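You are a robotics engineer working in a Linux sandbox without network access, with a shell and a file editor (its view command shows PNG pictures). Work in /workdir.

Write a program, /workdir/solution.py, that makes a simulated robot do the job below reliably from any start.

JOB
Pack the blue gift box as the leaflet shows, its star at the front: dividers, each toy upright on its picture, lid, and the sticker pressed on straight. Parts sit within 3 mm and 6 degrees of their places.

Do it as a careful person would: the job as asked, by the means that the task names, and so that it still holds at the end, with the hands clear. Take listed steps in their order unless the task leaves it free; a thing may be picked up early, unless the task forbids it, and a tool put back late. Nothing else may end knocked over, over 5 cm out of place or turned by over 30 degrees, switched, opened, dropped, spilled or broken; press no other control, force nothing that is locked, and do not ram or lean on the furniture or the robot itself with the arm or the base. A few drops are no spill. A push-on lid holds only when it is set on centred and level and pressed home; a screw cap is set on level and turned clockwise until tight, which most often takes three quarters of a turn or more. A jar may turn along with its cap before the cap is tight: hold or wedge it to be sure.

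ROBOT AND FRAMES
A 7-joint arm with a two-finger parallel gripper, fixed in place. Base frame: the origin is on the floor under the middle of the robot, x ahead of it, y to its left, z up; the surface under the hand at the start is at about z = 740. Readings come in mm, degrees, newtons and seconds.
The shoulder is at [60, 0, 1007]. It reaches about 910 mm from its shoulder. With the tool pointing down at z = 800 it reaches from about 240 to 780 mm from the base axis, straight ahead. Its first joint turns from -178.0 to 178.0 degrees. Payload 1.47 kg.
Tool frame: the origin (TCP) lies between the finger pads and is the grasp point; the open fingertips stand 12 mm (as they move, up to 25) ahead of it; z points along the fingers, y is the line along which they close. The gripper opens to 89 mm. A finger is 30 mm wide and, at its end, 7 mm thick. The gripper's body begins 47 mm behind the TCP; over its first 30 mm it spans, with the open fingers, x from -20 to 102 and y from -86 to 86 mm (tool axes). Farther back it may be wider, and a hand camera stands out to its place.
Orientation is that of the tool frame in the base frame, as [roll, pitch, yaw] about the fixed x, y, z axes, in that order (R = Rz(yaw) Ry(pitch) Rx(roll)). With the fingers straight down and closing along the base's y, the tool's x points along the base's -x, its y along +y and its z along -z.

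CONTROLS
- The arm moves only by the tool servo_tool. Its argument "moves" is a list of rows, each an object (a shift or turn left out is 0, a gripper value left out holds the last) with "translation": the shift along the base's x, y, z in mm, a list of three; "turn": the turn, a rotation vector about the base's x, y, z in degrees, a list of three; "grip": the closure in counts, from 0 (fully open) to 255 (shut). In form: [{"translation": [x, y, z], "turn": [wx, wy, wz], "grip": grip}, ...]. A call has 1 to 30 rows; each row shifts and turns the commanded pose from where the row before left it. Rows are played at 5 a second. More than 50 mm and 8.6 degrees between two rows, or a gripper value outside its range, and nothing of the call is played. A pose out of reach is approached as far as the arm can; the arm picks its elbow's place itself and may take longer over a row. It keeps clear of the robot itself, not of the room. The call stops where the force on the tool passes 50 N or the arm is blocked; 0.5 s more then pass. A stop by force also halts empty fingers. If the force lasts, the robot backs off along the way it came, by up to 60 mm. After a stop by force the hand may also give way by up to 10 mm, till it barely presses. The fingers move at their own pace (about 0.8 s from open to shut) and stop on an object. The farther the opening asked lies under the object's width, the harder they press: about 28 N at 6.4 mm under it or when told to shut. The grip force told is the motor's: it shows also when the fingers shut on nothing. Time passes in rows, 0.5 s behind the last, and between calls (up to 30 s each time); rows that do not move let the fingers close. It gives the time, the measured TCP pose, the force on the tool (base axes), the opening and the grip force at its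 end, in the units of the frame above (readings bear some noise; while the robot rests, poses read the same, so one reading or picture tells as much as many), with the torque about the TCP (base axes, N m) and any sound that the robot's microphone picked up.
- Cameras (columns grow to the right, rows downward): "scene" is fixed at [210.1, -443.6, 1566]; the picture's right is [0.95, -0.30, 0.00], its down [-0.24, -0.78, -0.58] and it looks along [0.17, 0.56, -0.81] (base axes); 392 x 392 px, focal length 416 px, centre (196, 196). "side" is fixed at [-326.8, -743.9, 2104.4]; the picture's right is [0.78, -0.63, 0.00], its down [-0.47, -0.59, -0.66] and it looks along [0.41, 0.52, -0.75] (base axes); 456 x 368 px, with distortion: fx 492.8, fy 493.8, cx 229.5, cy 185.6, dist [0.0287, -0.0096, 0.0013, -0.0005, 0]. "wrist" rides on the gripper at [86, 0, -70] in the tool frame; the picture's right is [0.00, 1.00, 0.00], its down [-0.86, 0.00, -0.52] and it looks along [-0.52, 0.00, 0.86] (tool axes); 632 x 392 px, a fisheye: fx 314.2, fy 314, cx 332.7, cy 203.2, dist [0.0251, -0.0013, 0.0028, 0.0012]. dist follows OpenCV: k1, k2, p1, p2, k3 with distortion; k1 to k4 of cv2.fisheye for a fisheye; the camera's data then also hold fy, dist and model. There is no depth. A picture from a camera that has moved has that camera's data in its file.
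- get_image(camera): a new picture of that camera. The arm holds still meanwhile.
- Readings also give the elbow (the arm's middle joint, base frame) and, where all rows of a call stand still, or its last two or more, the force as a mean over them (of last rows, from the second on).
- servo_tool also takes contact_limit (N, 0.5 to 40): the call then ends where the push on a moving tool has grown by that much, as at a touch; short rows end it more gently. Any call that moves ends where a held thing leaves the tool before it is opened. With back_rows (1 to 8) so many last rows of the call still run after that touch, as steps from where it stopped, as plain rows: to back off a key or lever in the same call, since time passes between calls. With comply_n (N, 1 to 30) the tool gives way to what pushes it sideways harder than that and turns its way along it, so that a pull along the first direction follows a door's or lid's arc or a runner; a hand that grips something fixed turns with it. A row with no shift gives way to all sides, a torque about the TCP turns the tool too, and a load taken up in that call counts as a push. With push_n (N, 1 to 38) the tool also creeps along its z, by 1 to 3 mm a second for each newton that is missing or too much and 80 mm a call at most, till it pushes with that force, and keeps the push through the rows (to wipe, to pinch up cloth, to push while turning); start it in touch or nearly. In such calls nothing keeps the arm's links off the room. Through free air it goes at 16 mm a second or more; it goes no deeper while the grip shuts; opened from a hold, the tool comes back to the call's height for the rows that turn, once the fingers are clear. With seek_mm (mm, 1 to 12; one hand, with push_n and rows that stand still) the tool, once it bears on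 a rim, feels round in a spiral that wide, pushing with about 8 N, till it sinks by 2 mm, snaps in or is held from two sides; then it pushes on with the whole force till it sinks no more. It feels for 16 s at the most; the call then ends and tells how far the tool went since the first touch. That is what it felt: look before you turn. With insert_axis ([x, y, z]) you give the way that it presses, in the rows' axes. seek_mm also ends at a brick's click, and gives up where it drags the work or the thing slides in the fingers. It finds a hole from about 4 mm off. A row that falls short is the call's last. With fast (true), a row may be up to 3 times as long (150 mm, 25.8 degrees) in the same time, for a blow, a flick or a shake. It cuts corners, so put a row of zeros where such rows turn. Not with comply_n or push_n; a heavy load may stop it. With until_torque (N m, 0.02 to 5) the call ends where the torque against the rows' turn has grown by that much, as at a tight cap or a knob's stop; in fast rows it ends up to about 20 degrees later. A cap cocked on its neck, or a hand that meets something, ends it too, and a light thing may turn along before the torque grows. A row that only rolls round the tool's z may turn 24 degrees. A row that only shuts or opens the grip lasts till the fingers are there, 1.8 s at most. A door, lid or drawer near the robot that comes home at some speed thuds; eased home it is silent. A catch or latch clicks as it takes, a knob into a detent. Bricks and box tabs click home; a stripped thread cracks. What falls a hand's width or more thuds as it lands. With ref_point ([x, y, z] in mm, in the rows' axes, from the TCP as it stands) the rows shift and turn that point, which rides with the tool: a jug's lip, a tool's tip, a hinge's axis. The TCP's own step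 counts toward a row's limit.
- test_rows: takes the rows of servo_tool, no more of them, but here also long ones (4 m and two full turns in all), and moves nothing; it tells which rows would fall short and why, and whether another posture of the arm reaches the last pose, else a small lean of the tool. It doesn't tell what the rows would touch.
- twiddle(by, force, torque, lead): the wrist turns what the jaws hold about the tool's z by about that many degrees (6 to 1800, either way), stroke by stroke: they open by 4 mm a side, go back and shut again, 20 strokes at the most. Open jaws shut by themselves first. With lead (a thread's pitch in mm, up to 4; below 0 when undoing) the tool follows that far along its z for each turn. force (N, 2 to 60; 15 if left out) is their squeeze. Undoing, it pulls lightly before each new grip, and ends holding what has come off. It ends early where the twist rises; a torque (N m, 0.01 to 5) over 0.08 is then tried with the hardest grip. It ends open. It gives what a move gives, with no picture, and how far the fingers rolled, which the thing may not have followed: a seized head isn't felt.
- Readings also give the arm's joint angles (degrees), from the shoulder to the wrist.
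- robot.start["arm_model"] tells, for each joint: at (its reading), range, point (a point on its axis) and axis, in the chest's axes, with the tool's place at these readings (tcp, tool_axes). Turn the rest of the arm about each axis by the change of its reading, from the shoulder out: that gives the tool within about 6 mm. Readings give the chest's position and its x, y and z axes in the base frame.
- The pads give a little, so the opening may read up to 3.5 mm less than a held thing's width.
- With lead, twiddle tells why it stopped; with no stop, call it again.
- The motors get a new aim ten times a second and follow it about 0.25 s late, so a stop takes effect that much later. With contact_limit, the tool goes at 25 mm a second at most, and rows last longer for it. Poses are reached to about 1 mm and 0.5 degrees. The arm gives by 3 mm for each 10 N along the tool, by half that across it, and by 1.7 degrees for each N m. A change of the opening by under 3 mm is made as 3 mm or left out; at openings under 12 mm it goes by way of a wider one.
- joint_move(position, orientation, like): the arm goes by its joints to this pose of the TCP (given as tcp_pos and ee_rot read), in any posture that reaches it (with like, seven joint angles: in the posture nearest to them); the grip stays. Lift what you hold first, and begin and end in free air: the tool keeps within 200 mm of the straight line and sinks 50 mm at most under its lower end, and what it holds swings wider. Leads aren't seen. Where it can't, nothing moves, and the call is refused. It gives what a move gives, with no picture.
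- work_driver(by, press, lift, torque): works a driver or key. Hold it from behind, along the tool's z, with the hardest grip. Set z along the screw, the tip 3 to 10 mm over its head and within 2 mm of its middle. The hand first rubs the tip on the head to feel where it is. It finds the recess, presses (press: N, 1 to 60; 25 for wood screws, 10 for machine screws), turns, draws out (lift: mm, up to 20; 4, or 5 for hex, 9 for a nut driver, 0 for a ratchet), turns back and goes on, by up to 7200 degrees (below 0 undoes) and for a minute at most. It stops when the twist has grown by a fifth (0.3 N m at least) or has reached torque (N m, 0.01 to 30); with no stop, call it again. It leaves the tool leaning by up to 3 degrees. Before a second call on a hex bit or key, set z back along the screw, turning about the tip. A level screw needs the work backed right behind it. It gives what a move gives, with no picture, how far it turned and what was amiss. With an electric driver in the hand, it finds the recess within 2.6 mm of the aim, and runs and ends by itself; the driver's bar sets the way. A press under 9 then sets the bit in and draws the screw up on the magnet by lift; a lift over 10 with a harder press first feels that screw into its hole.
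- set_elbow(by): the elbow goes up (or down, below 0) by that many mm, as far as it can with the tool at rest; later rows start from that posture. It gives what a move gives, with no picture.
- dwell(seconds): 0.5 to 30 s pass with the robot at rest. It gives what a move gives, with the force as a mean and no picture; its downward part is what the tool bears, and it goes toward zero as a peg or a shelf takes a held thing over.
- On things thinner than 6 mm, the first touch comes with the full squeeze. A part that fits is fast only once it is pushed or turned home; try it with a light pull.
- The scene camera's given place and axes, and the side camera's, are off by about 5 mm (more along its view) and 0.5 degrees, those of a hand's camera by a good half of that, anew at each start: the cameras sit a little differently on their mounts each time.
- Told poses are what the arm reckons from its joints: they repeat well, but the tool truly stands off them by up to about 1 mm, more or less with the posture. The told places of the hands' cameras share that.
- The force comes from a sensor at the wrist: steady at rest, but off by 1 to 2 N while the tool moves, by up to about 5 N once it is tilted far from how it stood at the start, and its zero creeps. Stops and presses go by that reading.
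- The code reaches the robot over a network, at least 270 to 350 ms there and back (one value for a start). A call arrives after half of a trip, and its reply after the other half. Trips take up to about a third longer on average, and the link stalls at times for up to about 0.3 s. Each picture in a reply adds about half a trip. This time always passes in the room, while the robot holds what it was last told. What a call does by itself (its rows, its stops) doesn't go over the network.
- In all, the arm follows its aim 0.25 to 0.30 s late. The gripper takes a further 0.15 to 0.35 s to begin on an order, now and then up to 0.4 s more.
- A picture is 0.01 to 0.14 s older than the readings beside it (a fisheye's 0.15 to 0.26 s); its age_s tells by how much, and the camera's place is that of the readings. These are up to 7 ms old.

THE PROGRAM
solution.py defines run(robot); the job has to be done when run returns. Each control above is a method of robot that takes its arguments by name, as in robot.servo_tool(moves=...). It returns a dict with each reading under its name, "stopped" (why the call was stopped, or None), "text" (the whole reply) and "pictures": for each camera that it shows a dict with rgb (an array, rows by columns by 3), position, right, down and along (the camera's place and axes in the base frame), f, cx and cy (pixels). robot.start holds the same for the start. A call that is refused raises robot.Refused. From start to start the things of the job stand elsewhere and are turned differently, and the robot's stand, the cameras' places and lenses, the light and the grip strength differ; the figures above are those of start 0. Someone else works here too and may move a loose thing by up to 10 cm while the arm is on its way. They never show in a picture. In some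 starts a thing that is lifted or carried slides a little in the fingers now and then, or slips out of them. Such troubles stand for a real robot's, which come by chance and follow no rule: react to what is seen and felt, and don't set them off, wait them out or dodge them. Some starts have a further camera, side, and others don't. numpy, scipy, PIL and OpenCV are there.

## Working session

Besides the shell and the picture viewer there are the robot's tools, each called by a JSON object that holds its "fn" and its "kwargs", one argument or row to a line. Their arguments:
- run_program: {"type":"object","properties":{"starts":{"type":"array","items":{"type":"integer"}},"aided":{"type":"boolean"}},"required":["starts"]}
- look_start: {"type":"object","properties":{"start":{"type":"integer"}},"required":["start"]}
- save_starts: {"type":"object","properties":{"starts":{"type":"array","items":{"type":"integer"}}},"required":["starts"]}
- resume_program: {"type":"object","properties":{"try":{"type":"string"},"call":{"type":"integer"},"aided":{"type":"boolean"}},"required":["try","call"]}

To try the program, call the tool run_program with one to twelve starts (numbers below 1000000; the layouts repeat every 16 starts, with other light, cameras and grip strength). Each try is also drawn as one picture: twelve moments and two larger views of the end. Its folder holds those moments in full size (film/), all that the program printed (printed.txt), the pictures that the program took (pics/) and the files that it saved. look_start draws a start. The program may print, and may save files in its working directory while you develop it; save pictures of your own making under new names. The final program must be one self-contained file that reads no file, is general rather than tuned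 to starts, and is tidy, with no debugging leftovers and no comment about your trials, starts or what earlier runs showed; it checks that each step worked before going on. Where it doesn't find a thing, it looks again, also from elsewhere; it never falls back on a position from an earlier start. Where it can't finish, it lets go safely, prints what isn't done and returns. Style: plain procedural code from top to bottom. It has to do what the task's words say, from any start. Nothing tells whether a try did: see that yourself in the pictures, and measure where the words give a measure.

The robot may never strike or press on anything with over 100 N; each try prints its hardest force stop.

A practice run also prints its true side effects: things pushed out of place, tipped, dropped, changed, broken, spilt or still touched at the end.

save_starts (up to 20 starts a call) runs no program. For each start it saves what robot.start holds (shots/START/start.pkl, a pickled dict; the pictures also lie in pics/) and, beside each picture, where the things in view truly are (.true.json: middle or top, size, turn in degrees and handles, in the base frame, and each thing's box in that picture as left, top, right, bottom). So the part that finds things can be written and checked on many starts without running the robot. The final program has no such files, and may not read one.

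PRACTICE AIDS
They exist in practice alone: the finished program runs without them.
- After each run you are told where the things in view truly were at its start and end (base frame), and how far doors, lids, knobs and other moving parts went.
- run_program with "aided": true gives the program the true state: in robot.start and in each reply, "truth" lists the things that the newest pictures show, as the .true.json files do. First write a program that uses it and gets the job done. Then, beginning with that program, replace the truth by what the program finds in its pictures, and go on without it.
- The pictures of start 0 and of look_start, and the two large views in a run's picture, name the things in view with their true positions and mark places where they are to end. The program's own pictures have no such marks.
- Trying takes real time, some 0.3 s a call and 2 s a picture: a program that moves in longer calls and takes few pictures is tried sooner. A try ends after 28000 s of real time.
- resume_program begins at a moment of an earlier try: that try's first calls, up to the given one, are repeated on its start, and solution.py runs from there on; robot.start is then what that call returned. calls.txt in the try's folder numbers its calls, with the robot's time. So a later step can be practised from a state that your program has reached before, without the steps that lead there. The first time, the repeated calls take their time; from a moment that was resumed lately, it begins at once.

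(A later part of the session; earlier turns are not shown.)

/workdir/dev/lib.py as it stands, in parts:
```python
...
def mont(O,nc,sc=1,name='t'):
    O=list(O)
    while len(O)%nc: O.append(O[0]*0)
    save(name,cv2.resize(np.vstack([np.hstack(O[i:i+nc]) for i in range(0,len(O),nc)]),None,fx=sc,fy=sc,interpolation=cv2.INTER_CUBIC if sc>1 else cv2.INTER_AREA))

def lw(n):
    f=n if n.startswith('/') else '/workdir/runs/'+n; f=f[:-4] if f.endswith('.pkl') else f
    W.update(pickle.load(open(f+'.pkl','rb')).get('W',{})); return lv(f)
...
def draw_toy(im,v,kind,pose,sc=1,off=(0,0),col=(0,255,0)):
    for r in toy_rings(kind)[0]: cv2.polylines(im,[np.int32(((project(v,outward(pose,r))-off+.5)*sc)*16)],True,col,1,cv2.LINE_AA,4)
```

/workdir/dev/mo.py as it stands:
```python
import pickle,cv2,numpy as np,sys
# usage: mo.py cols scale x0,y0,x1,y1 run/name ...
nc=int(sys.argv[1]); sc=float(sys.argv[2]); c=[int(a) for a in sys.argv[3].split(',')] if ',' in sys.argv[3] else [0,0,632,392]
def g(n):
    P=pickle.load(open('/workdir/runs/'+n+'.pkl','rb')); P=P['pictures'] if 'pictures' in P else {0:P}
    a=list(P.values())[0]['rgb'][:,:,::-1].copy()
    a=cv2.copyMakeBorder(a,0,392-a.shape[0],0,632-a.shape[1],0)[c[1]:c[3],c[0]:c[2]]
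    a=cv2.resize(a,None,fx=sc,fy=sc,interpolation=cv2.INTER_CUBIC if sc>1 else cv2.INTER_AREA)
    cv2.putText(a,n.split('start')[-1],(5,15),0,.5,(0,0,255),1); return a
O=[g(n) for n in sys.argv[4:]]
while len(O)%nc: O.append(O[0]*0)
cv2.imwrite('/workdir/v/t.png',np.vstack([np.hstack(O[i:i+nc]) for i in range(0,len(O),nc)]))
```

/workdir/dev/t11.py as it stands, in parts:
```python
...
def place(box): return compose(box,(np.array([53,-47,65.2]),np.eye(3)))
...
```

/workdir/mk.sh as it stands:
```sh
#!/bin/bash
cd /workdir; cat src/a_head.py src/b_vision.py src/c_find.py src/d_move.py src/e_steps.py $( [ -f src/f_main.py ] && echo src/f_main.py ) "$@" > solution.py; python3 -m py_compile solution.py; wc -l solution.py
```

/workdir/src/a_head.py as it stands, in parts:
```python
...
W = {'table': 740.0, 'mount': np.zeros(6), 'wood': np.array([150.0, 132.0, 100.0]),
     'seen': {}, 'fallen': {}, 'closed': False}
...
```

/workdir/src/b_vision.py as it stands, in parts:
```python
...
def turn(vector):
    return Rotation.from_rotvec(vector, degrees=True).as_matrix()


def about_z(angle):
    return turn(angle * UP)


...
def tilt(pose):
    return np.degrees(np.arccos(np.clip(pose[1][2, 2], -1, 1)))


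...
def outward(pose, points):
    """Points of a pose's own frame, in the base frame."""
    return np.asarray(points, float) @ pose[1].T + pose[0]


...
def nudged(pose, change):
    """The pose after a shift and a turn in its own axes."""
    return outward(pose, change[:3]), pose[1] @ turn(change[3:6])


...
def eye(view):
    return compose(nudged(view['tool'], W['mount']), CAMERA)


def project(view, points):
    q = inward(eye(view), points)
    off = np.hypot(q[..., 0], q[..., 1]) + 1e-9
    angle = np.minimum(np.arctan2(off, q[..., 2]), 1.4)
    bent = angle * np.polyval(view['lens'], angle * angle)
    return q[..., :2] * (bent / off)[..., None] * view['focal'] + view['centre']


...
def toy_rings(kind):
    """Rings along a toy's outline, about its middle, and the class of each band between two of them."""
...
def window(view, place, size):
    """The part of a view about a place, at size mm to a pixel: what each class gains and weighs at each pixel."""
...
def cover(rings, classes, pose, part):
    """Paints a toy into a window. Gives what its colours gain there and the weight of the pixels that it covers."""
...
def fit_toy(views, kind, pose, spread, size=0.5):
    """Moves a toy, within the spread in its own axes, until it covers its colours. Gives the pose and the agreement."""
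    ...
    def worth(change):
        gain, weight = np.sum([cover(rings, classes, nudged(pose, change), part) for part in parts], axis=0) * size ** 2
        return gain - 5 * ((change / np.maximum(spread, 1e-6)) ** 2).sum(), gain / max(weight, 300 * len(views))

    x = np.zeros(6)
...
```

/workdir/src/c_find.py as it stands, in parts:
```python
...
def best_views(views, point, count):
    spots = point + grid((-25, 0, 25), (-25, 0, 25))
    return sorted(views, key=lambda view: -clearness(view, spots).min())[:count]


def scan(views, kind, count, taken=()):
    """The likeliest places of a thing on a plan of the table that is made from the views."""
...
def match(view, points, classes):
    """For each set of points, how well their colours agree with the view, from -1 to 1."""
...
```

View /workdir/v/t.png

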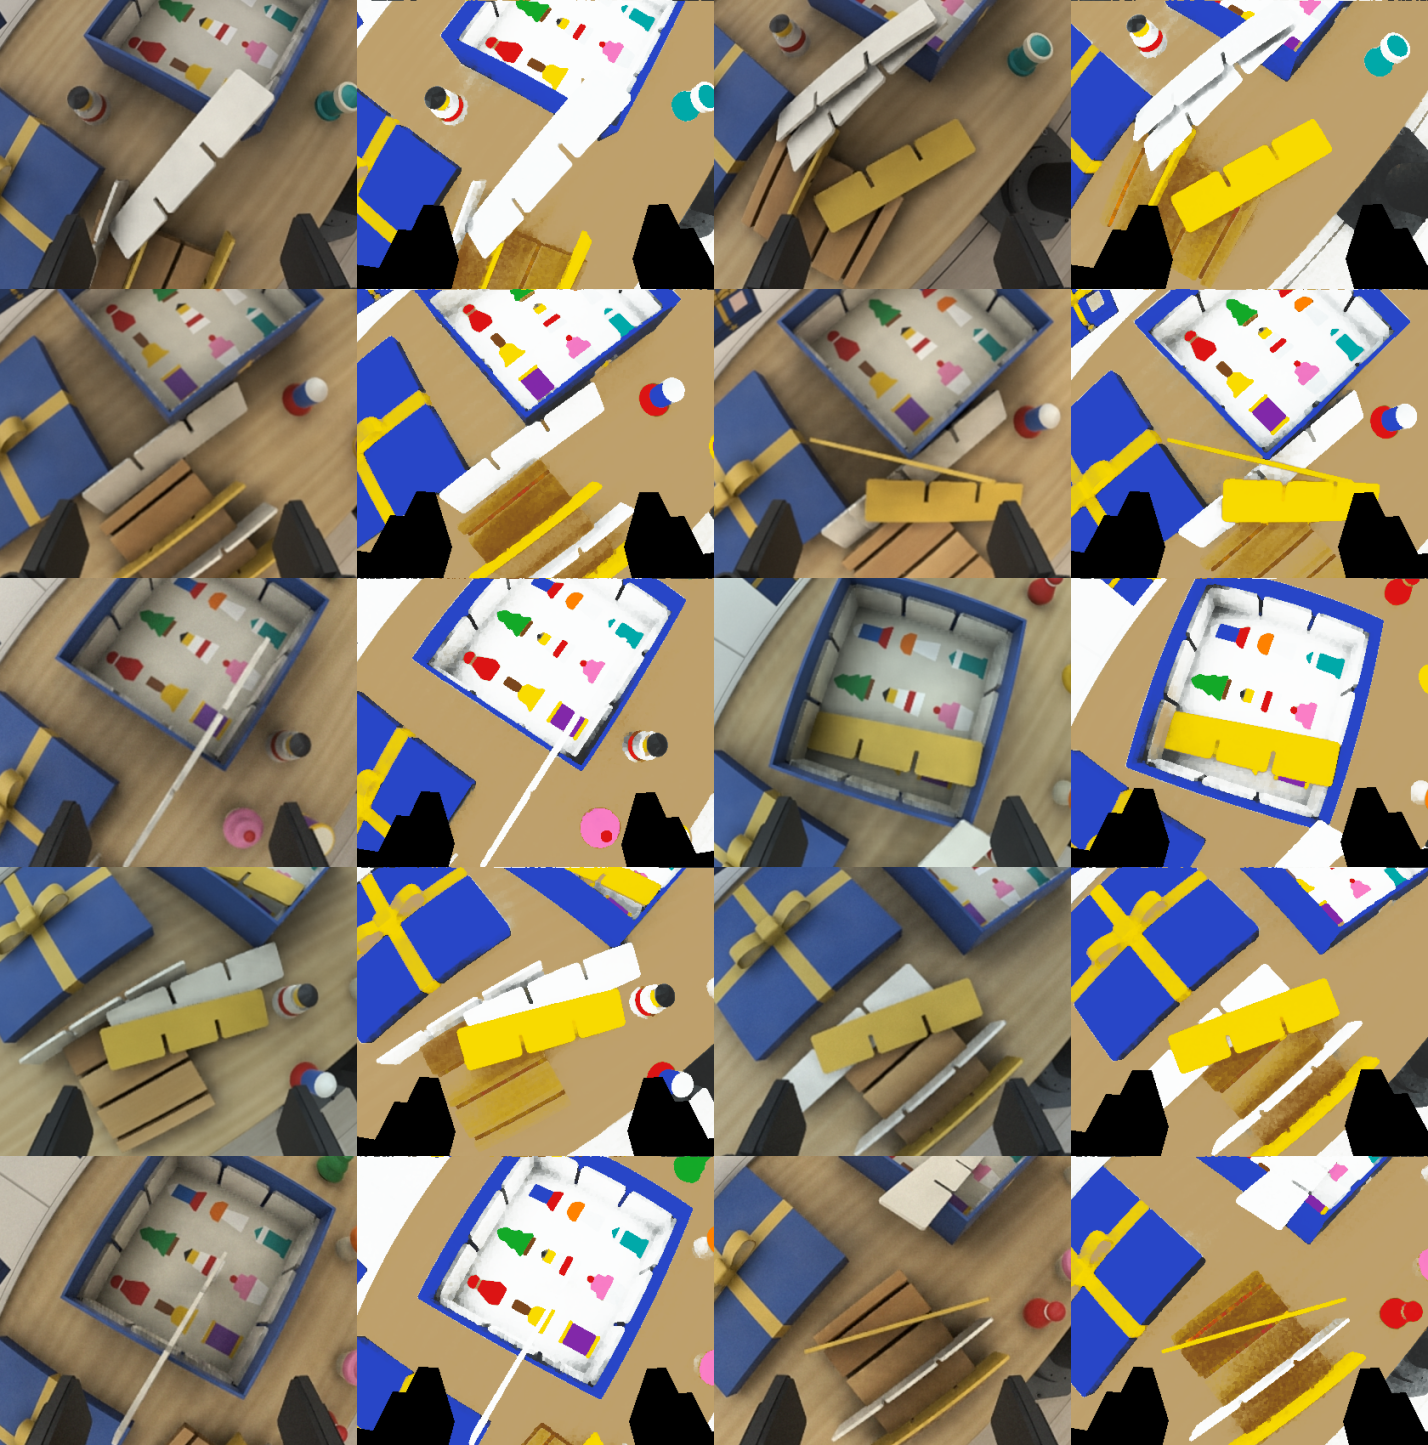

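{"fn": "run_program", "kwargs": {
  "starts": [212,213,214,215,216],
  "aided": true
}}

```text
start 212: the program ran to its end; ended at 875 s after 474 calls; force stops 0; side effects: none; picture: runs/033_start212/film.png
truly, at the start (base frame, mm): toy gift box middle [227.0, 522.0, 771.0], turned -51.0 degrees; long divider middle [-33.0, 567.0, 763.0], turned -40.0 degrees; short divider middle [-55.0, 541.0, 763.0], turned -40.0 degrees; long divider middle [11.0, 619.0, 763.0], turned -40.0 degrees; short divider middle [-11.0, 593.0, 763.0], turned -40.0 degrees; wooden skittle middle [398.0, 259.0, 766.0], turned 41.0 degrees; wooden tree middle [201.0, 360.0, 766.0], turned 143.0 degrees; wooden rocket middle [337.0, 158.0, 766.0], turned -87.0 degrees; wooden bell middle [121.0, 334.0, 766.0], turned -147.0 degrees; wooden lighthouse middle [333.0, 437.0, 766.0], turned -168.0 degrees; wooden toadstool middle [560.0, 287.0, 766.0], turned -120.0 degrees; wooden drum middle [97.0, 414.0, 763.0], turned 8.0 degrees; wooden cupcake middle [402.0, 525.0, 766.0], turned -117.0 degrees; wooden tower middle [209.0, 270.0, 766.0], turned 5.0 degrees; ribboned lid middle [106.0, 723.0, 762.0], turned -127.0 degrees; gift sticker middle [482.0, 404.0, 816.0], turned -51.0 degrees
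truly, at the end (base frame, mm): toy gift box middle [226.0, 538.0, 771.0], turned -52.0 degrees; long divider middle [245.0, 553.0, 762.0], turned -51.0 degrees; short divider middle [243.0, 516.0, 762.0], turned -142.0 degrees; long divider middle [207.0, 523.0, 762.0], turned -52.0 degrees; short divider middle [208.0, 560.0, 762.0], turned -141.0 degrees; wooden skittle middle [224.0, 540.0, 756.0], turned 177.0 degrees; wooden tree middle [105.0, 453.0, 753.0], turned 139.0 degrees; wooden rocket middle [259.0, 433.0, 753.0], turned -61.0 degrees; wooden bell middle [221.0, 388.0, 766.0], turned -122.0 degrees; wooden lighthouse middle [258.0, 502.0, 770.0], turned -157.0 degrees; wooden toadstool middle [303.0, 421.0, 755.0], turned 14.0 degrees; wooden drum middle [37.0, 548.0, 756.0], turned -40.0 degrees; wooden cupcake middle [332.0, 521.0, 828.0], turned -124.0 degrees; wooden tower middle [-94.0, 147.0, 60.0], turned -57.0 degrees; ribboned lid middle [106.0, 723.0, 762.0], turned -127.0 degrees; gift sticker middle [482.0, 404.0, 816.0], turned -51.0 degrees
DROP rocket 0.99 pics 28 from [298. 520. 760.] to [266.0, 416.0, 753.0] inbox [120. -43.  13.] tilt 98 yaw 74.0 [728.0, 778.0]
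DROP tree 0.23 pics 35 from [215. 410. 760.] to [122.0, 468.0, 753.0] inbox [ -10. -123.   13.] tilt 103 yaw 56.0 [728.0, 778.0]
DROP skittle 0.73 pics 42 from [274. 516. 760.] to [242.0, 532.0, 791.0] inbox [15. 11. 51.] tilt 102 yaw 48.0 [768.0, 814.0]
DROP toadstool 0.98 pics 49 from [264. 490. 760.] to [303.0, 421.0, 755.0] inbox [140. -11.  15.] tilt 85 yaw 14.0 [735.0, 775.0]
DROP lighthouse 0.9 pics 56 from [236. 527. 760.] to [258.0, 502.0, 770.0] inbox [48.  4. 30.] tilt 0 yaw -157.0 [744.0, 797.0]
DROP bell 0.5 pics 63 from [155. 458. 760.] to [221.0, 388.0, 766.0] inbox [114. -96.  26.] tilt 0 yaw -122.0 [740.0, 792.0]
! 398  None 892  heard: thud, thud
FAR tower [-94. 147.  60.]
DROP cupcake 0.44 pics 73 from [306. 517. 760.] to [332.0, 521.0, 828.0] inbox [80. 74. 88.] tilt 0 yaw -124.0 [802.0, 854.0]
DROP drum 0.84 pics 80 from [146. 525. 760.] to [37.0, 548.0, 756.0] inbox [-126. -140.   16.] tilt 90 yaw -40.0 [736.0, 776.0]
cpu 55 pics 86

start 213: the program ran to its end; ended at 920 s after 487 calls; force stops 0; side effects: none; picture: runs/033_start213/film.png
truly, at the start (base frame, mm): toy gift box middle [467.0, 298.0, 771.0], turned 27.0 degrees; long divider middle [336.0, 545.0, 763.0], turned -82.0 degrees; short divider middle [303.0, 541.0, 763.0], turned -82.0 degrees; long divider middle [404.0, 555.0, 763.0], turned -82.0 degrees; short divider middle [370.0, 550.0, 763.0], turned -82.0 degrees; wooden skittle middle [311.0, 49.0, 766.0], turned -20.0 degrees; wooden tree middle [563.0, 131.0, 766.0], turned 25.0 degrees; wooden rocket middle [424.0, -237.0, 766.0], turned 57.0 degrees; wooden bell middle [440.0, -128.0, 766.0], turned 49.0 degrees; wooden lighthouse middle [408.0, -48.0, 766.0], turned -63.0 degrees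; wooden toadstool middle [353.0, -79.0, 766.0], turned 5.0 degrees; wooden drum middle [401.0, 49.0, 763.0], turned 157.0 degrees; wooden cupcake middle [302.0, 319.0, 766.0], turned 172.0 degrees; wooden tower middle [611.0, -121.0, 766.0], turned -111.0 degrees; ribboned lid middle [550.0, 531.0, 762.0], turned 85.0 degrees; gift sticker middle [509.0, 1.0, 816.0], turned -77.0 degrees
truly, at the end (base frame, mm): toy gift box middle [468.0, 303.0, 771.0], turned 28.0 degrees; long divider middle [457.0, 324.0, 762.0], turned -152.0 degrees; short divider middle [492.0, 316.0, 762.0], turned -62.0 degrees; long divider middle [480.0, 281.0, 762.0], turned -152.0 degrees; short divider middle [443.0, 290.0, 762.0], turned -62.0 degrees; wooden skittle middle [378.0, 222.0, 766.0], turned 71.0 degrees; wooden tree middle [483.0, 258.0, 770.0], turned 123.0 degrees; wooden rocket middle [392.0, -1.0, 753.0], turned -52.0 degrees; wooden bell middle [383.0, 43.0, 751.0], turned 143.0 degrees; wooden lighthouse middle [564.0, 90.0, 753.0], turned -19.0 degrees; wooden toadstool middle [493.0, 140.0, 755.0], turned -142.0 degrees; wooden drum middle [427.0, 166.0, 763.0], turned 104.0 degrees; wooden cupcake middle [388.0, 320.0, 785.0], turned -137.0 degrees; wooden tower middle [600.0, 7.0, 841.0], turned -61.0 degrees; ribboned lid middle [550.0, 531.0, 762.0], turned 85.0 degrees; gift sticker middle [509.0, 1.0, 816.0], turned -77.0 degrees
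! 186  None 888  heard: thud
DROP rocket 0.44 pics 27 from [455.  34. 760.] to [389.0, 7.0, 753.0] inbox [-208. -224.   13.] tilt 98 yaw -59.0 [727.0, 779.0]
! 221  None 892  heard: thud
DROP tree 0.72 pics 34 from [477. 287. 760.] to [483.0, 258.0, 770.0] inbox [ -7. -47.  30.] tilt 0 yaw 123.0 [744.0, 797.0]
DROP skittle 0.71 pics 41 from [370. 243. 760.] to [378.0, 222.0, 766.0] inbox [-117.  -29.   26.] tilt 0 yaw 71.0 [740.0, 793.0]
! 291  None 890  heard: thud
DROP toadstool 0.64 pics 48 from [457. 181. 760.] to [451.0, 120.0, 755.0] inbox [-100. -154.   15.] tilt 85 yaw 23.0 [731.0, 780.0]
DROP lighthouse 0.8 pics 55 from [455. 234. 760.] to [474.0, 150.0, 753.0] inbox [ -66. -138.   13.] tilt 97 yaw 25.0 [728.0, 777.0]
DROP bell 0.83 pics 62 from [422. 209. 760.] to [410.0, 136.0, 752.0] inbox [-129. -120.   12.] tilt 103 yaw -167.0 [721.0, 782.0]
DROP tower 0.39 pics 69 from [582.  37. 760.] to [600.0, 7.0, 841.0] inbox [ -22. -323.  101.] tilt 0 yaw -61.0 [815.0, 868.0]
DROP cupcake 0.61 pics 76 from [417. 283. 760.] to [388.0, 320.0, 785.0] inbox [-62.  53.  45.] tilt 61 yaw -137.0 [752.0, 819.0]
DROP drum 0.93 pics 83 from [444. 222. 760.] to [427.0, 166.0, 763.0] inbox [-100. -102.   23.] tilt 0 yaw 104.0 [740.0, 786.0]
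cpu 55 pics 89

start 214: the program ran to its end; ended at 883 s after 483 calls; force stops 0; side effects: none; picture: runs/033_start214/film.png
truly, at the start (base frame, mm): toy gift box middle [519.0, 231.0, 771.0], turned 179.0 degrees; long divider middle [394.0, 547.0, 763.0], turned -96.0 degrees; short divider middle [360.0, 551.0, 763.0], turned -96.0 degrees; long divider middle [462.0, 540.0, 763.0], turned -96.0 degrees; short divider middle [428.0, 543.0, 763.0], turned -96.0 degrees; wooden skittle middle [498.0, 92.0, 766.0], turned 59.0 degrees; wooden tree middle [448.0, -113.0, 766.0], turned 117.0 degrees; wooden rocket middle [654.0, 242.0, 766.0], turned -61.0 degrees; wooden bell middle [366.0, 169.0, 766.0], turned -152.0 degrees; wooden lighthouse middle [625.0, -72.0, 766.0], turned -131.0 degrees; wooden toadstool middle [388.0, 339.0, 766.0], turned 131.0 degrees; wooden drum middle [418.0, 33.0, 763.0], turned 119.0 degrees; wooden cupcake middle [529.0, 372.0, 766.0], turned 85.0 degrees; wooden tower middle [355.0, 37.0, 766.0], turned 40.0 degrees; ribboned lid middle [592.0, 531.0, 762.0], turned -87.0 degrees; gift sticker middle [621.0, 28.0, 816.0], turned -88.0 degrees
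truly, at the end (base frame, mm): toy gift box middle [524.0, 239.0, 771.0], turned -180.0 degrees; long divider middle [524.0, 214.0, 762.0], turned -180.0 degrees; short divider middle [497.0, 239.0, 762.0], turned -90.0 degrees; long divider middle [524.0, 263.0, 762.0], turned -180.0 degrees; short divider middle [552.0, 239.0, 762.0], turned -90.0 degrees; wooden skittle middle [580.0, 42.0, 752.0], turned -131.0 degrees; wooden tree middle [404.0, 124.0, 753.0], turned -96.0 degrees; wooden rocket middle [556.0, 204.0, 806.0], turned 10.0 degrees; wooden bell middle [396.0, 98.0, 766.0], turned -160.0 degrees; wooden lighthouse middle [545.0, 126.0, 753.0], turned 73.0 degrees; wooden toadstool middle [369.0, 371.0, 755.0], turned 49.0 degrees; wooden drum middle [525.0, 85.0, 756.0], turned -128.0 degrees; wooden cupcake middle [589.0, 362.0, 758.0], turned 178.0 degrees; wooden tower middle [363.0, 287.0, 754.0], turned 11.0 degrees; ribboned lid middle [592.0, 531.0, 762.0], turned -87.0 degrees; gift sticker middle [621.0, 28.0, 816.0], turned -88.0 degrees
DROP rocket 0.76 pics 28 from [511. 202. 760.] to [556.0, 204.0, 806.0] inbox [-34.  35.  66.] tilt 0 yaw 10.0 [780.0, 833.0]
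DROP tree 0.98 pics 35 from [521. 184. 760.] to [445.0, 115.0, 753.0] inbox [ 77. 124.  13.] tilt 103 yaw 25.0 [723.0, 784.0]
DROP skittle 0.51 pics 42 from [539. 143. 760.] to [580.0, 42.0, 752.0] inbox [-57. 197.  12.] tilt 100 yaw -131.0 [726.0, 777.0]
DROP toadstool 0.25 pics 49 from [406. 315. 760.] to [369.0, 371.0, 755.0] inbox [ 153. -133.   15.] tilt 85 yaw 49.0 [733.0, 778.0]
DROP lighthouse 0.9 pics 56 from [532. 208. 760.] to [545.0, 126.0, 753.0] inbox [-23. 113.  13.] tilt 97 yaw 73.0 [733.0, 772.0]
DROP bell 0.31 pics 63 from [430. 192. 760.] to [402.0, 102.0, 766.0] inbox [120. 136.  26.] tilt 0 yaw -167.0 [740.0, 792.0]
! 394  None 892  heard: thud
DROP tower 0.65 pics 70 from [430. 199. 760.] to [363.0, 287.0, 754.0] inbox [159. -49.  14.] tilt 93 yaw 11.0 [734.0, 775.0]
DROP cupcake 0.95 pics 77 from [522. 292. 760.] to [589.0, 362.0, 758.0] inbox [ -67. -123.   18.] tilt 77 yaw 178.0 [732.0, 785.0]
DROP drum 0.49 pics 84 from [493. 159. 760.] to [525.0, 85.0, 756.0] inbox [ -3. 154.  16.] tilt 90 yaw -128.0 [734.0, 778.0]
cpu 55 pics 90

start 215: the program ran to its end; ended at 807 s after 455 calls; force stops 0; side effects: none; picture: runs/033_start215/film.png
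truly, at the start (base frame, mm): toy gift box middle [441.0, 265.0, 771.0], turned -88.0 degrees; long divider middle [349.0, 466.0, 763.0], turned -86.0 degrees; short divider middle [315.0, 463.0, 763.0], turned -86.0 degrees; long divider middle [417.0, 471.0, 763.0], turned -86.0 degrees; short divider middle [383.0, 469.0, 763.0], turned -86.0 degrees; wooden skittle middle [601.0, 231.0, 766.0], turned 126.0 degrees; wooden tree middle [465.0, -116.0, 766.0], turned -129.0 degrees; wooden rocket middle [516.0, 64.0, 766.0], turned 150.0 degrees; wooden bell middle [306.0, 191.0, 766.0], turned -13.0 degrees; wooden lighthouse middle [372.0, 31.0, 766.0], turned 98.0 degrees; wooden toadstool middle [366.0, 131.0, 766.0], turned -144.0 degrees; wooden drum middle [436.0, 102.0, 763.0], turned -82.0 degrees; wooden cupcake middle [376.0, -34.0, 766.0], turned 170.0 degrees; wooden tower middle [512.0, -15.0, 766.0], turned -24.0 degrees; ribboned lid middle [545.0, 536.0, 762.0], turned -97.0 degrees; gift sticker middle [565.0, -20.0, 816.0], turned -85.0 degrees
truly, at the end (base frame, mm): toy gift box middle [445.0, 275.0, 771.0], turned -87.0 degrees; long divider middle [469.0, 277.0, 762.0], turned -87.0 degrees; short divider middle [446.0, 248.0, 762.0], turned -177.0 degrees; long divider middle [420.0, 274.0, 762.0], turned -87.0 degrees; short divider middle [443.0, 303.0, 762.0], turned -177.0 degrees; wooden skittle middle [545.0, 331.0, 752.0], turned -107.0 degrees; wooden tree middle [499.0, 219.0, 770.0], turned -114.0 degrees; wooden rocket middle [570.0, 66.0, 753.0], turned -52.0 degrees; wooden bell middle [342.0, 227.0, 752.0], turned -58.0 degrees; wooden lighthouse middle [277.0, 120.0, 753.0], turned 178.0 degrees; wooden toadstool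 middle [406.0, 124.0, 755.0], turned 23.0 degrees; wooden drum middle [393.0, 273.0, 760.0], turned -177.0 degrees; wooden cupcake middle [299.0, -3.0, 758.0], turned 25.0 degrees; wooden tower middle [599.0, 108.0, 754.0], turned -59.0 degrees; ribboned lid middle [545.0, 536.0, 762.0], turned -97.0 degrees; gift sticker middle [565.0, -20.0, 816.0], turned -85.0 degrees
DROP rocket 0.25 pics 28 from [512. 104. 760.] to [550.0, 111.0, 753.0] inbox [170.  95.  12.] tilt 98 yaw 111.0 [729.0, 777.0]
! 222  None 893  heard: thud
DROP tree 0.95 pics 35 from [494. 259. 760.] to [499.0, 218.0, 770.0] inbox [60. 50. 29.] tilt 0 yaw -114.0 [744.0, 797.0]
! 254  None 888  heard: thud
DROP skittle 0.18 pics 42 from [582. 251. 760.] to [545.0, 331.0, 752.0] inbox [-50. 102.  11.] tilt 100 yaw -107.0 [730.0, 773.0]
DROP toadstool 0.18 pics 49 from [382. 148. 760.] to [384.0, 90.0, 755.0] inbox [182. -72.  14.] tilt 85 yaw -142.0 [733.0, 778.0]
DROP lighthouse 0.19 pics 56 from [387.  79. 760.] to [277.0, 120.0, 753.0] inbox [ 146. -177.   12.] tilt 97 yaw 178.0 [728.0, 778.0]
! 351 move<lift<take bell 885 3: the held thing left the too heard: thud
T 351 the bell slipped out of the fingers
DROP tower 0.69 pics 64 from [432. 148. 760.] to [599.0, 108.0, 754.0] inbox [176. 144.  13.] tilt 93 yaw -59.0 [732.0, 777.0]
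DROP cupcake 0.28 pics 71 from [383.  54. 760.] to [299.0, -3.0, 758.0] inbox [ 270. -162.   17.] tilt 77 yaw 25.0 [733.0, 784.0]
DROP drum 0.87 pics 78 from [399. 294. 760.] to [393.0, 273.0, 760.0] inbox [ -1. -53.  19.] tilt 90 yaw -177.0 [742.0, 778.0]
cpu 53 pics 84

start 216: the program ran to its end; ended at 862 s after 472 calls; force stops 0; side effects: tb cupcake on the floor; picture: runs/033_start216/film.png
truly, at the start (base frame, mm): toy gift box middle [502.0, 278.0, 771.0], turned -96.0 degrees; long divider middle [330.0, 536.0, 763.0], turned -82.0 degrees; short divider middle [296.0, 531.0, 763.0], turned -82.0 degrees; long divider middle [397.0, 546.0, 763.0], turned -82.0 degrees; short divider middle [363.0, 541.0, 763.0], turned -82.0 degrees; wooden skittle middle [600.0, 86.0, 766.0], turned -174.0 degrees; wooden tree middle [313.0, 152.0, 766.0], turned 140.0 degrees; wooden rocket middle [316.0, 354.0, 766.0], turned -98.0 degrees; wooden bell middle [395.0, 46.0, 766.0], turned 126.0 degrees; wooden lighthouse middle [490.0, -126.0, 766.0], turned 26.0 degrees; wooden toadstool middle [308.0, 216.0, 766.0], turned -3.0 degrees; wooden drum middle [351.0, -74.0, 763.0], turned 168.0 degrees; wooden cupcake middle [348.0, -203.0, 766.0], turned -98.0 degrees; wooden tower middle [506.0, 94.0, 766.0], turned 84.0 degrees; ribboned lid middle [530.0, 542.0, 762.0], turned -92.0 degrees; gift sticker middle [593.0, -28.0, 816.0], turned -97.0 degrees
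truly, at the end (base frame, mm): toy gift box middle [504.0, 281.0, 771.0], turned -95.0 degrees; long divider middle [528.0, 279.0, 762.0], turned -95.0 degrees; short divider middle [502.0, 253.0, 762.0], turned 175.0 degrees; long divider middle [480.0, 283.0, 762.0], turned -95.0 degrees; short divider middle [506.0, 308.0, 762.0], turned 175.0 degrees; wooden skittle middle [565.0, 336.0, 771.0], turned 166.0 degrees; wooden tree middle [502.0, 286.0, 770.0], turned 64.0 degrees; wooden rocket middle [424.0, 390.0, 753.0], turned -36.0 degrees; wooden bell middle [438.0, 103.0, 752.0], turned -89.0 degrees; wooden lighthouse middle [549.0, 110.0, 753.0], turned 137.0 degrees; wooden toadstool middle [447.0, 219.0, 789.0], turned 61.0 degrees; wooden drum middle [377.0, 315.0, 756.0], turned -169.0 degrees; wooden cupcake middle [-448.0, -490.0, 18.0], turned 126.0 degrees; wooden tower middle [423.0, -25.0, 754.0], turned 166.0 degrees; ribboned lid middle [530.0, 542.0, 762.0], turned -92.0 degrees; gift sticker middle [593.0, -28.0, 816.0], turned -97.0 degrees
DROP rocket 0.27 pics 28 from [379. 319. 760.] to [424.0, 390.0, 753.0] inbox [-101.  -89.   13.] tilt 98 yaw -36.0 [727.0, 779.0]
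DROP tree 0.97 pics 35 from [548. 274. 760.] to [502.0, 286.0, 770.0] inbox [-4. -3. 30.] tilt 0 yaw 64.0 [744.0, 797.0]
DROP skittle 0.99 pics 42 from [559. 329. 760.] to [565.0, 336.0, 771.0] inbox [-59.  56.  31.] tilt 48 yaw 166.0 [739.0, 802.0]
DROP toadstool 0.94 pics 49 from [489. 226. 760.] to [447.0, 219.0, 789.0] inbox [ 67. -52.  49.] tilt 51 yaw 60.0 [755.0, 823.0]
DROP lighthouse 0.88 pics 56 from [503. 235. 760.] to [499.0, 132.0, 753.0] inbox [150.   7.  13.] tilt 97 yaw -20.0 [728.0, 777.0]
! 363  None 888  heard: thud
DROP bell 0.51 pics 63 from [453. 195. 760.] to [438.0, 103.0, 752.0] inbox [184. -52.  12.] tilt 103 yaw -89.0 [721.0, 782.0]
DROP tower 0.59 pics 70 from [474. 176. 760.] to [423.0, -25.0, 754.0] inbox [312. -56.  14.] tilt 93 yaw 166.0 [734.0, 775.0]
! 429  None 886  heard: thud
FAR cupcake [-448. -490.   18.]
DROP drum 0.84 pics 80 from [442. 271. 760.] to [377.0, 315.0, 756.0] inbox [ -23. -130.   16.] tilt 90 yaw -169.0 [736.0, 776.0]
cpu 54 pics 86
```

```bash
cd /workdir/dev; cat >> lib.py <<'E'

def drops(prefix):
    import re
    o=[]
    for d in sorted(glob.glob(f'/workdir/runs/{prefix}_start*')):
        for l in open(d+'/printed.txt'):
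            m=re.match(r'DROP (.*?) [\d.]+ pics (\d+) from \[(.*?)\] to \[(.*?)\].* tilt (\d+) yaw (\S+)',l)
            if m: o.append(dict(run=d.split('/')[-1],kind=m[1],pic=int(m[2]),near=np.array(m[3].split(),float),at=np.array(m[4].split(','),float),tilt=int(m[5]),yaw=float(m[6])))
    return o
def dviews(d): return [lw(f"{d['run']}/p{d['pic']+k:03d}") for k in range(6)]
E
cat > t14.py <<'E'
from lib import *
DIRS=[np.eye(3), turn([180,0,0])]+[about_z(y)@turn([0,t,0]) for t,n in ((45,8),(90,12),(135,8)) for y in np.arange(n)*360/n]
def toy_tries(views, kind, place):
    rings, classes = toy_rings(kind)
    camera = eye(views[0])[0]
    tries = []
    for height in (14, 32, 50, 70, 95):
        spot = place + (camera - place) * (W['table'] + height - place[2]) / (camera[2] - place[2])
        parts = [window(view, spot, 2.0) for view in views]
        poses = [(spot + shift * axes[:, 2], axes) for axes in DIRS for shift in (-7, 7)]
        tries += [(sum(cover(rings[:, ::2], classes, pose, part)[0] for part in parts), pose) for pose in poses]
    return tries
def worth(views,kind,pose):
    rings, classes = toy_rings(kind)
    return sum(cover(rings, classes, pose, window(v,pose[0],1.0))[0] for v in views)/len(views)
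def wide(views,kind):
    tries=[]
    for pose,s in scan(views,kind,8):
        t=toy_tries(best_views(views,pose[0],3),kind,pose[0]); tries+=sorted(t,key=lambda t:-t[0])[:2]
    tries=sorted(tries,key=lambda t:-t[0])[:5]
    fits=[fit_toy(best_views(views,p[0],3),kind,p,(20,20,20,40,40,0),1.5) for _,p in tries]
    return sorted([(worth(views,kind,p),p,q) for p,q in fits],key=lambda f:-f[0])
def close(views,kind,place):
    tries=sorted(toy_tries(views,kind,place),key=lambda t:-t[0])[:6]
    fits=[fit_toy(views,kind,p,(20,20,20,40,40,0),1.5) for _,p in tries]
    p=max(fits,key=lambda f:worth(views,kind,f[0]))[0]
    return fit_toy(views,kind,p,(20,20,20,40,40,0),0.6)
if __name__=='__main__':
  O=[]
  for d in drops('033'):
    V=dviews(d); t=time.time(); kind=d['kind']
    F=wide(V[:2],kind); w,p,q=F[0]
    nxt=[f for f in F if np.linalg.norm(f[1][0]-p[0])>30]
    t1=time.time()-t
    P,Q=close(V[2:5],kind,p[0] if np.linalg.norm(p[0]-d['at'])<40 else d['at'])
    c=outward(P,(0,0,-3 if kind=='drum' else .4))
    print(d['run'][-3:],f"{kind:10s} z {d['at'][2]-740:3.0f} tilt {d['tilt']:3d} | wide w {w:4.0f} q {q:.2f} err {np.linalg.norm(p[0]-d['at']):5.1f} next {nxt[0][0] if nxt else 0:4.0f} | close q {Q:.2f} err {c-d['at']} tilt {tilt(P):.0f}  {t1:.1f}s {time.time()-t-t1:.1f}s",flush=True)
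    for v in V[2:3]:
        u=np.clip(project(v,P[0]).astype(int),60,[572,332]); im=cv2.resize(v['raw'][u[1]-60:u[1]+60,u[0]-60:u[0]+60],None,fx=1.5,fy=1.5,interpolation=cv2.INTER_CUBIC).copy(); draw_toy(im,v,kind,P,1.5,u-60); O.append(im)
  mont(O,8)
E
timeout 570 python3 t14.py
```

```text
212 rocket     z  13 tilt  98 | wide w  992 q 0.79 err   7.4 next  463 | close q 0.87 err [-1.04  1.79  0.03] tilt 96  1.3s 1.4s
212 tree       z  13 tilt 103 | wide w 1053 q 0.79 err   6.5 next    0 | close q 0.83 err [-0.43  0.5   0.88] tilt 101  1.5s 1.5s
212 skittle    z  51 tilt 102 | wide w  712 q 0.87 err  13.0 next  255 | close q 0.89 err [-0.11  1.31  0.77] tilt 102  1.4s 1.9s
212 toadstool  z  15 tilt  85 | wide w  488 q 0.59 err  17.7 next  135 | close q 0.73 err [ 0.42 -0.    1.68] tilt 86  1.3s 1.4s
212 lighthouse z  30 tilt   0 | wide w  184 q 0.79 err 189.0 next  163 | close q 0.44 err [-0.4   1.24  2.09] tilt 1  1.4s 1.3s
212 bell       z  26 tilt   0 | wide w  796 q 0.77 err   4.2 next   12 | close q 0.81 err [-0.84  1.06  2.35] tilt 0  1.4s 1.4s
212 cupcake    z  88 tilt   0 | wide w  835 q 0.82 err   1.7 next   29 | close q 0.85 err [-0.39  0.98  2.3 ] tilt 0  1.6s 1.5s
212 drum       z  16 tilt  90 | wide w 1245 q 0.85 err   6.4 next  746 | close q 0.87 err [-0.67  1.12  0.8 ] tilt 87  1.5s 1.8s
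213 rocket     z  13 tilt  98 | wide w 1062 q 0.81 err   2.6 next  354 | close q 0.85 err [-0.51 -0.12  0.16] tilt 98  1.2s 1.4s
213 tree       z  30 tilt   0 | wide w  636 q 0.65 err  14.0 next  132 | close q 0.46 err [0.04 0.59 1.8 ] tilt 1  1.3s 1.4s
213 skittle    z  26 tilt   0 | wide w  547 q 0.75 err  12.2 next  166 | close q 0.83 err [-0.29 -0.56  1.35] tilt 0  1.5s 1.4s
213 toadstool  z  15 tilt  85 | wide w  626 q 0.76 err   8.3 next   57 | close q 0.84 err [ 0.65 -1.57  1.57] tilt 85  1.4s 1.3s
213 lighthouse z  13 tilt  97 | wide w  264 q 0.74 err 127.2 next  232 | close q 0.70 err [-0.31 -0.64  0.28] tilt 99  1.4s 1.4s
213 bell       z  12 tilt 103 | wide w 1043 q 0.87 err   0.6 next  464 | close q 0.89 err [-0.68 -1.18  0.34] tilt 103  1.3s 1.5s
213 tower      z 101 tilt   0 | wide w  562 q 0.76 err   1.6 next  347 | close q 0.87 err [-0.48 -0.45  0.9 ] tilt 0  1.4s 1.3s
213 cupcake    z  45 tilt  61 | wide w  849 q 0.76 err   0.7 next   51 | close q 0.63 err [0.2  0.47 1.54] tilt 65  1.5s 1.7s
213 drum       z  23 tilt   0 | wide w  514 q 0.80 err 164.3 next  239 | close q 0.58 err [ 0.11 -0.19  1.91] tilt 1  1.3s 1.3s
214 rocket     z  66 tilt   0 | wide w  617 q 0.54 err 162.4 next  415 | close q 0.83 err [-0.16  1.44  0.05] tilt 0  1.2s 1.2s
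214 tree       z  13 tilt 103 | wide w  965 q 0.73 err   6.5 next    0 | close q 0.82 err [-0.77  0.9  -0.11] tilt 101  1.5s 1.6s
214 skittle    z  12 tilt 100 | wide w  942 q 0.83 err   4.8 next    0 | close q 0.77 err [-0.16  0.95 -0.67] tilt 103  1.6s 1.9s
214 toadstool  z  15 tilt  85 | wide w  601 q 0.72 err   6.0 next   95 | close q 0.84 err [-2.16  2.97  0.4 ] tilt 84  1.2s 1.5s
214 lighthouse z  13 tilt  97 | wide w  377 q 0.47 err   2.8 next  129 | close q 0.66 err [ 0.05  1.53 -0.86] tilt 99  1.3s 1.6s
214 bell       z  26 tilt   0 | wide w  710 q 0.69 err   8.8 next  613 | close q 0.83 err [-0.9   1.2   2.05] tilt 1  1.3s 1.3s
214 tower      z  14 tilt  93 | wide w 1020 q 0.83 err   6.7 next   30 | close q 0.89 err [-0.14  0.84  0.31] tilt 92  1.4s 1.6s
214 cupcake    z  18 tilt  77 | wide w  767 q 0.78 err   1.9 next  220 | close q 0.85 err [-0.35  1.57  0.36] tilt 78  1.5s 1.8s
214 drum       z  16 tilt  90 | wide w 1312 q 0.83 err   4.8 next    0 | close q 0.86 err [-0.12  1.78  0.35] tilt 91  1.4s 1.5s
215 rocket     z  13 tilt  98 | wide w  929 q 0.76 err   4.3 next  329 | close q 0.83 err [0.77 1.31 1.27] tilt 96  1.2s 1.4s
215 tree       z  30 tilt   0 | wide w  492 q 0.47 err  26.8 next  197 | close q 0.30 err [0.16 3.03 1.4 ] tilt 3  1.4s 1.5s
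215 skittle    z  12 tilt 100 | wide w  875 q 0.77 err   2.9 next    0 | close q 0.79 err [0.37 2.06 0.57] tilt 100  1.6s 1.8s
215 toadstool  z  15 tilt  85 | wide w  593 q 0.71 err   2.5 next  143 | close q 0.82 err [1.77 0.26 0.4 ] tilt 82  1.2s 1.4s
215 lighthouse z  13 tilt  97 | wide w  522 q 0.65 err   1.5 next  186 | close q 0.76 err [ 0.78  2.57 -0.94] tilt 99  1.4s 1.6s
215 tower      z  14 tilt  93 | wide w  527 q 0.67 err   4.1 next   71 | close q 0.89 err [0.49 1.45 1.22] tilt 95  1.4s 1.6s
215 cupcake    z  18 tilt  77 | wide w  789 q 0.79 err   0.8 next  113 | close q 0.86 err [0.36 1.42 1.01] tilt 81  1.5s 1.7s
215 drum       z  20 tilt  90 | wide w 1189 q 0.77 err   3.9 next  715 | close q 0.76 err [1.12 1.42 1.4 ] tilt 88  1.6s 1.6s
216 rocket     z  13 tilt  98 | wide w 1009 q 0.78 err   3.7 next  212 | close q 0.81 err [-0.88  0.94 -0.38] tilt 97  1.2s 1.3s
216 tree       z  30 tilt   0 | wide w  772 q 0.79 err   8.7 next    0 | close q 0.66 err [0.47 0.8  1.2 ] tilt 2  1.4s 1.5s
216 skittle    z  31 tilt  48 | wide w  752 q 0.77 err  19.5 next    0 | close q 0.70 err [-1.77  2.31  2.24] tilt 42  1.5s 1.6s
216 toadstool  z  49 tilt  51 | wide w  857 q 0.89 err   2.8 next    0 | close q 0.86 err [-1.54  0.87  2.13] tilt 53  1.3s 1.3s
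216 lighthouse z  13 tilt  97 | wide w  433 q 0.55 err   0.7 next  330 | close q 0.64 err [-0.17  0.63 -0.58] tilt 99  1.4s 1.4s
216 bell       z  12 tilt 103 | wide w  958 q 0.85 err   5.8 next  686 | close q 0.90 err [ 0.51  0.36 -0.04] tilt 103  1.3s 1.5s
216 tower      z  14 tilt  93 | wide w  897 q 0.72 err   1.6 next  730 | close q 0.86 err [0.03 0.8  1.23] tilt 93  1.2s 1.6s
216 drum       z  16 tilt  90 | wide w 1195 q 0.77 err   6.5 next  758 | close q 0.85 err [-0.42  0.46  0.6 ] tilt 90  1.4s 1.5s
```

View /workdir/v/t.png

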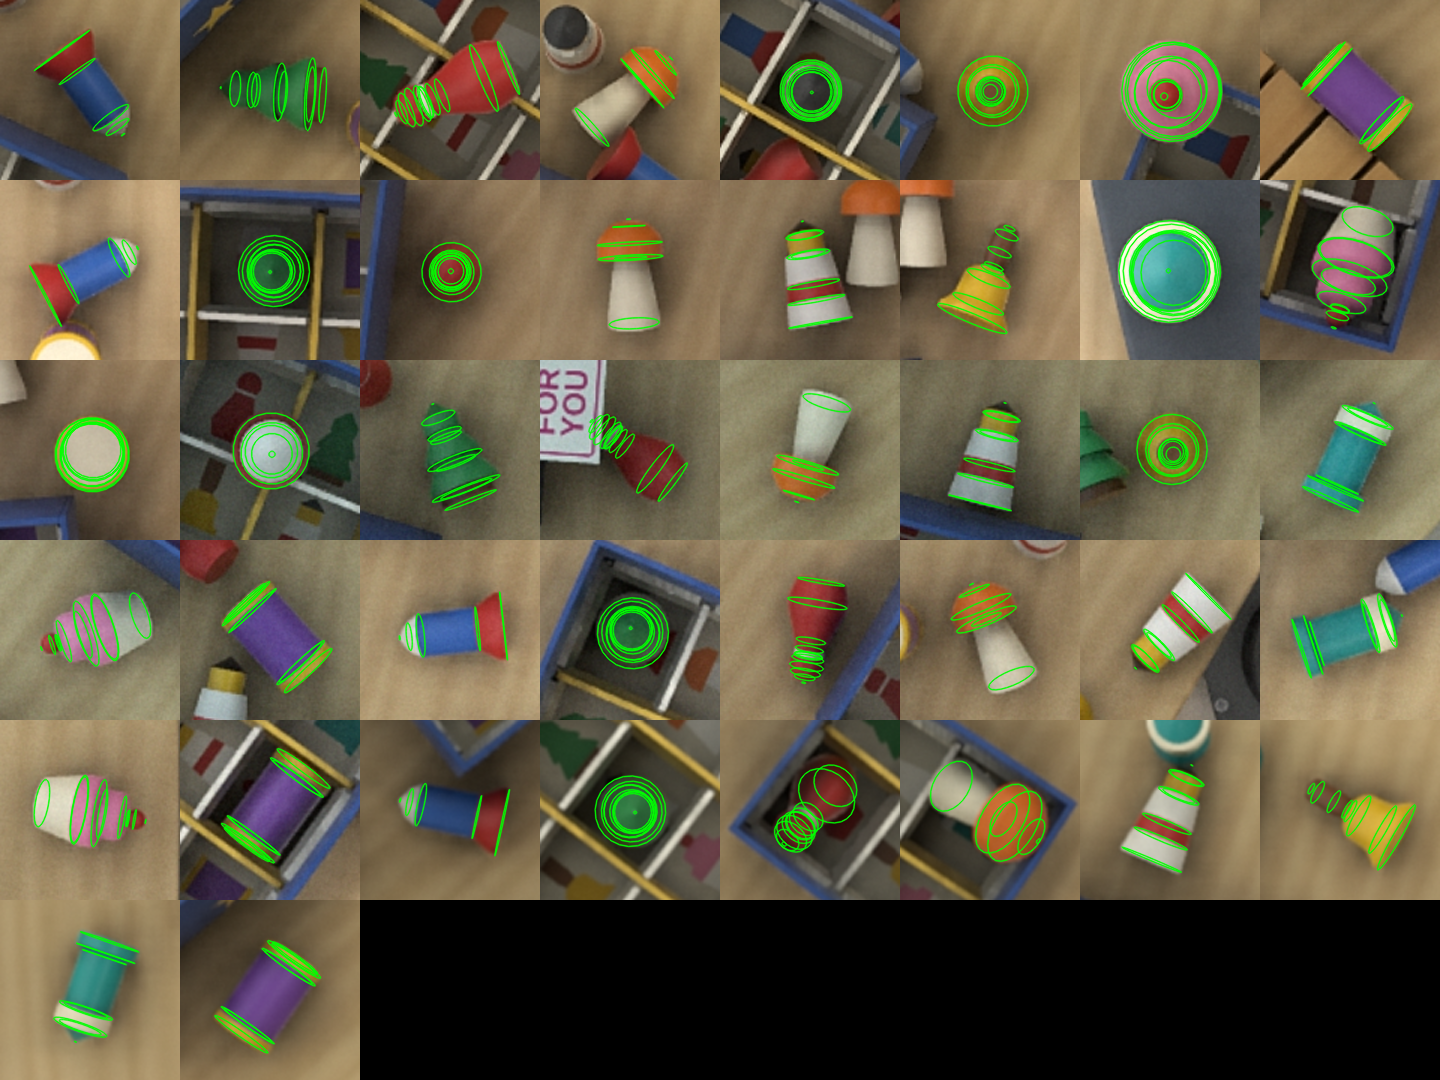

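```bash
cd /workdir; python3 - <<'E'
def sub(f, a, b):
    s=open(f).read(); assert s.count(a)==1, (f, a, s.count(a)); open(f,'w').write(s.replace(a,b))
sub('src/b_vision.py', '''        gain, weight = np.sum([cover(rings, classes, nudged(pose, change), part) for part in parts], axis=0) * size ** 2
        return gain - 5 * ((change / np.maximum(spread, 1e-6)) ** 2).sum(), gain / max(weight, 300 * len(views))
''', '''        now = nudged(pose, change)
        gain, weight = np.sum([cover(rings, classes, now, part) for part in parts], axis=0) * size ** 2
        gain -= 50 * max(W['table'] - 1 - outward(now, rings)[..., 2].min(), 0) ** 2
        return gain - 5 * ((change / np.maximum(spread, 1e-6)) ** 2).sum(), gain / max(weight, 300 * len(views))
''')
E
cd dev; cat > t15.py <<'E'
from t14 import *
import lib
for d in drops('033'):
    V=dviews(d); box=W['seen']['box']
    if np.linalg.norm((d['at']-box[0])[:2])>95: continue
    out=[]
    for k2,cell in W['cells'].items():
        pl=outward(box,(*cell,8))
        if np.linalg.norm((pl-d['at'])[:2])>90: continue
        P,Q=close(V[2:5],k2,pl)
        real=[t for t in V[2]['rec']['truth'] if k2 in t['name'] and np.linalg.norm(t['centre']-P[0])<12]
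        out.append(f"{k2[:4]}{'*' if real else ''} {Q:.2f}/{worth(V[2:5],k2,P):.0f}")
    print(d['run'][-3:],d['kind'],' '.join(out),flush=True)
E
timeout 570 python3 t15.py; python3 mo.py 4 1.5 216,100,456,300 033_start214/p0{87,88,89} 033_start216/p0{83,84,85} 033_start212/p08{3,4}
```

```text
212 skittle rock 0.60/717 tree -0.24/-255 skit -0.26/-206 toad -0.16/-108 ligh -0.03/-20 bell -0.08/-97 towe -0.06/-65 cupc 0.20/125
212 lighthouse rock -0.23/-187 tree -0.28/-286 toad -0.28/-175 ligh 0.51/219 towe -0.04/-48 cupc 0.19/107
213 tree toad -0.10/-44 ligh 0.32/147 bell -0.50/-492 towe -0.31/-267 cupc 0.13/54 drum -0.10/-112
213 cupcake tree -0.24/-246 skit -0.77/-572 ligh 0.07/25 bell -0.29/-360
214 rocket tree -0.17/-188 skit -0.03/-33 ligh 0.15/69 bell -0.28/-347 drum -0.10/-107
215 tree rock -0.18/-136 tree -0.22/-230 toad -0.05/-43 ligh 0.34/150
215 drum toad -0.08/-72 ligh 0.12/52 bell -0.24/-252 towe -0.16/-153 cupc -0.05/-30 drum* 0.76/1130
216 tree rock -0.27/-215 tree* 0.66/631 skit -0.26/-201 toad -0.01/-15 ligh 0.13/64 bell -0.25/-248 towe -0.06/-68 cupc 0.18/119 drum -0.07/-80
216 skittle tree -0.17/-190 skit* 0.69/651 ligh 0.21/106 bell -0.26/-305
216 toadstool toad -0.01/-13 ligh 0.40/186 towe -0.66/-552 cupc -0.05/-30
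```

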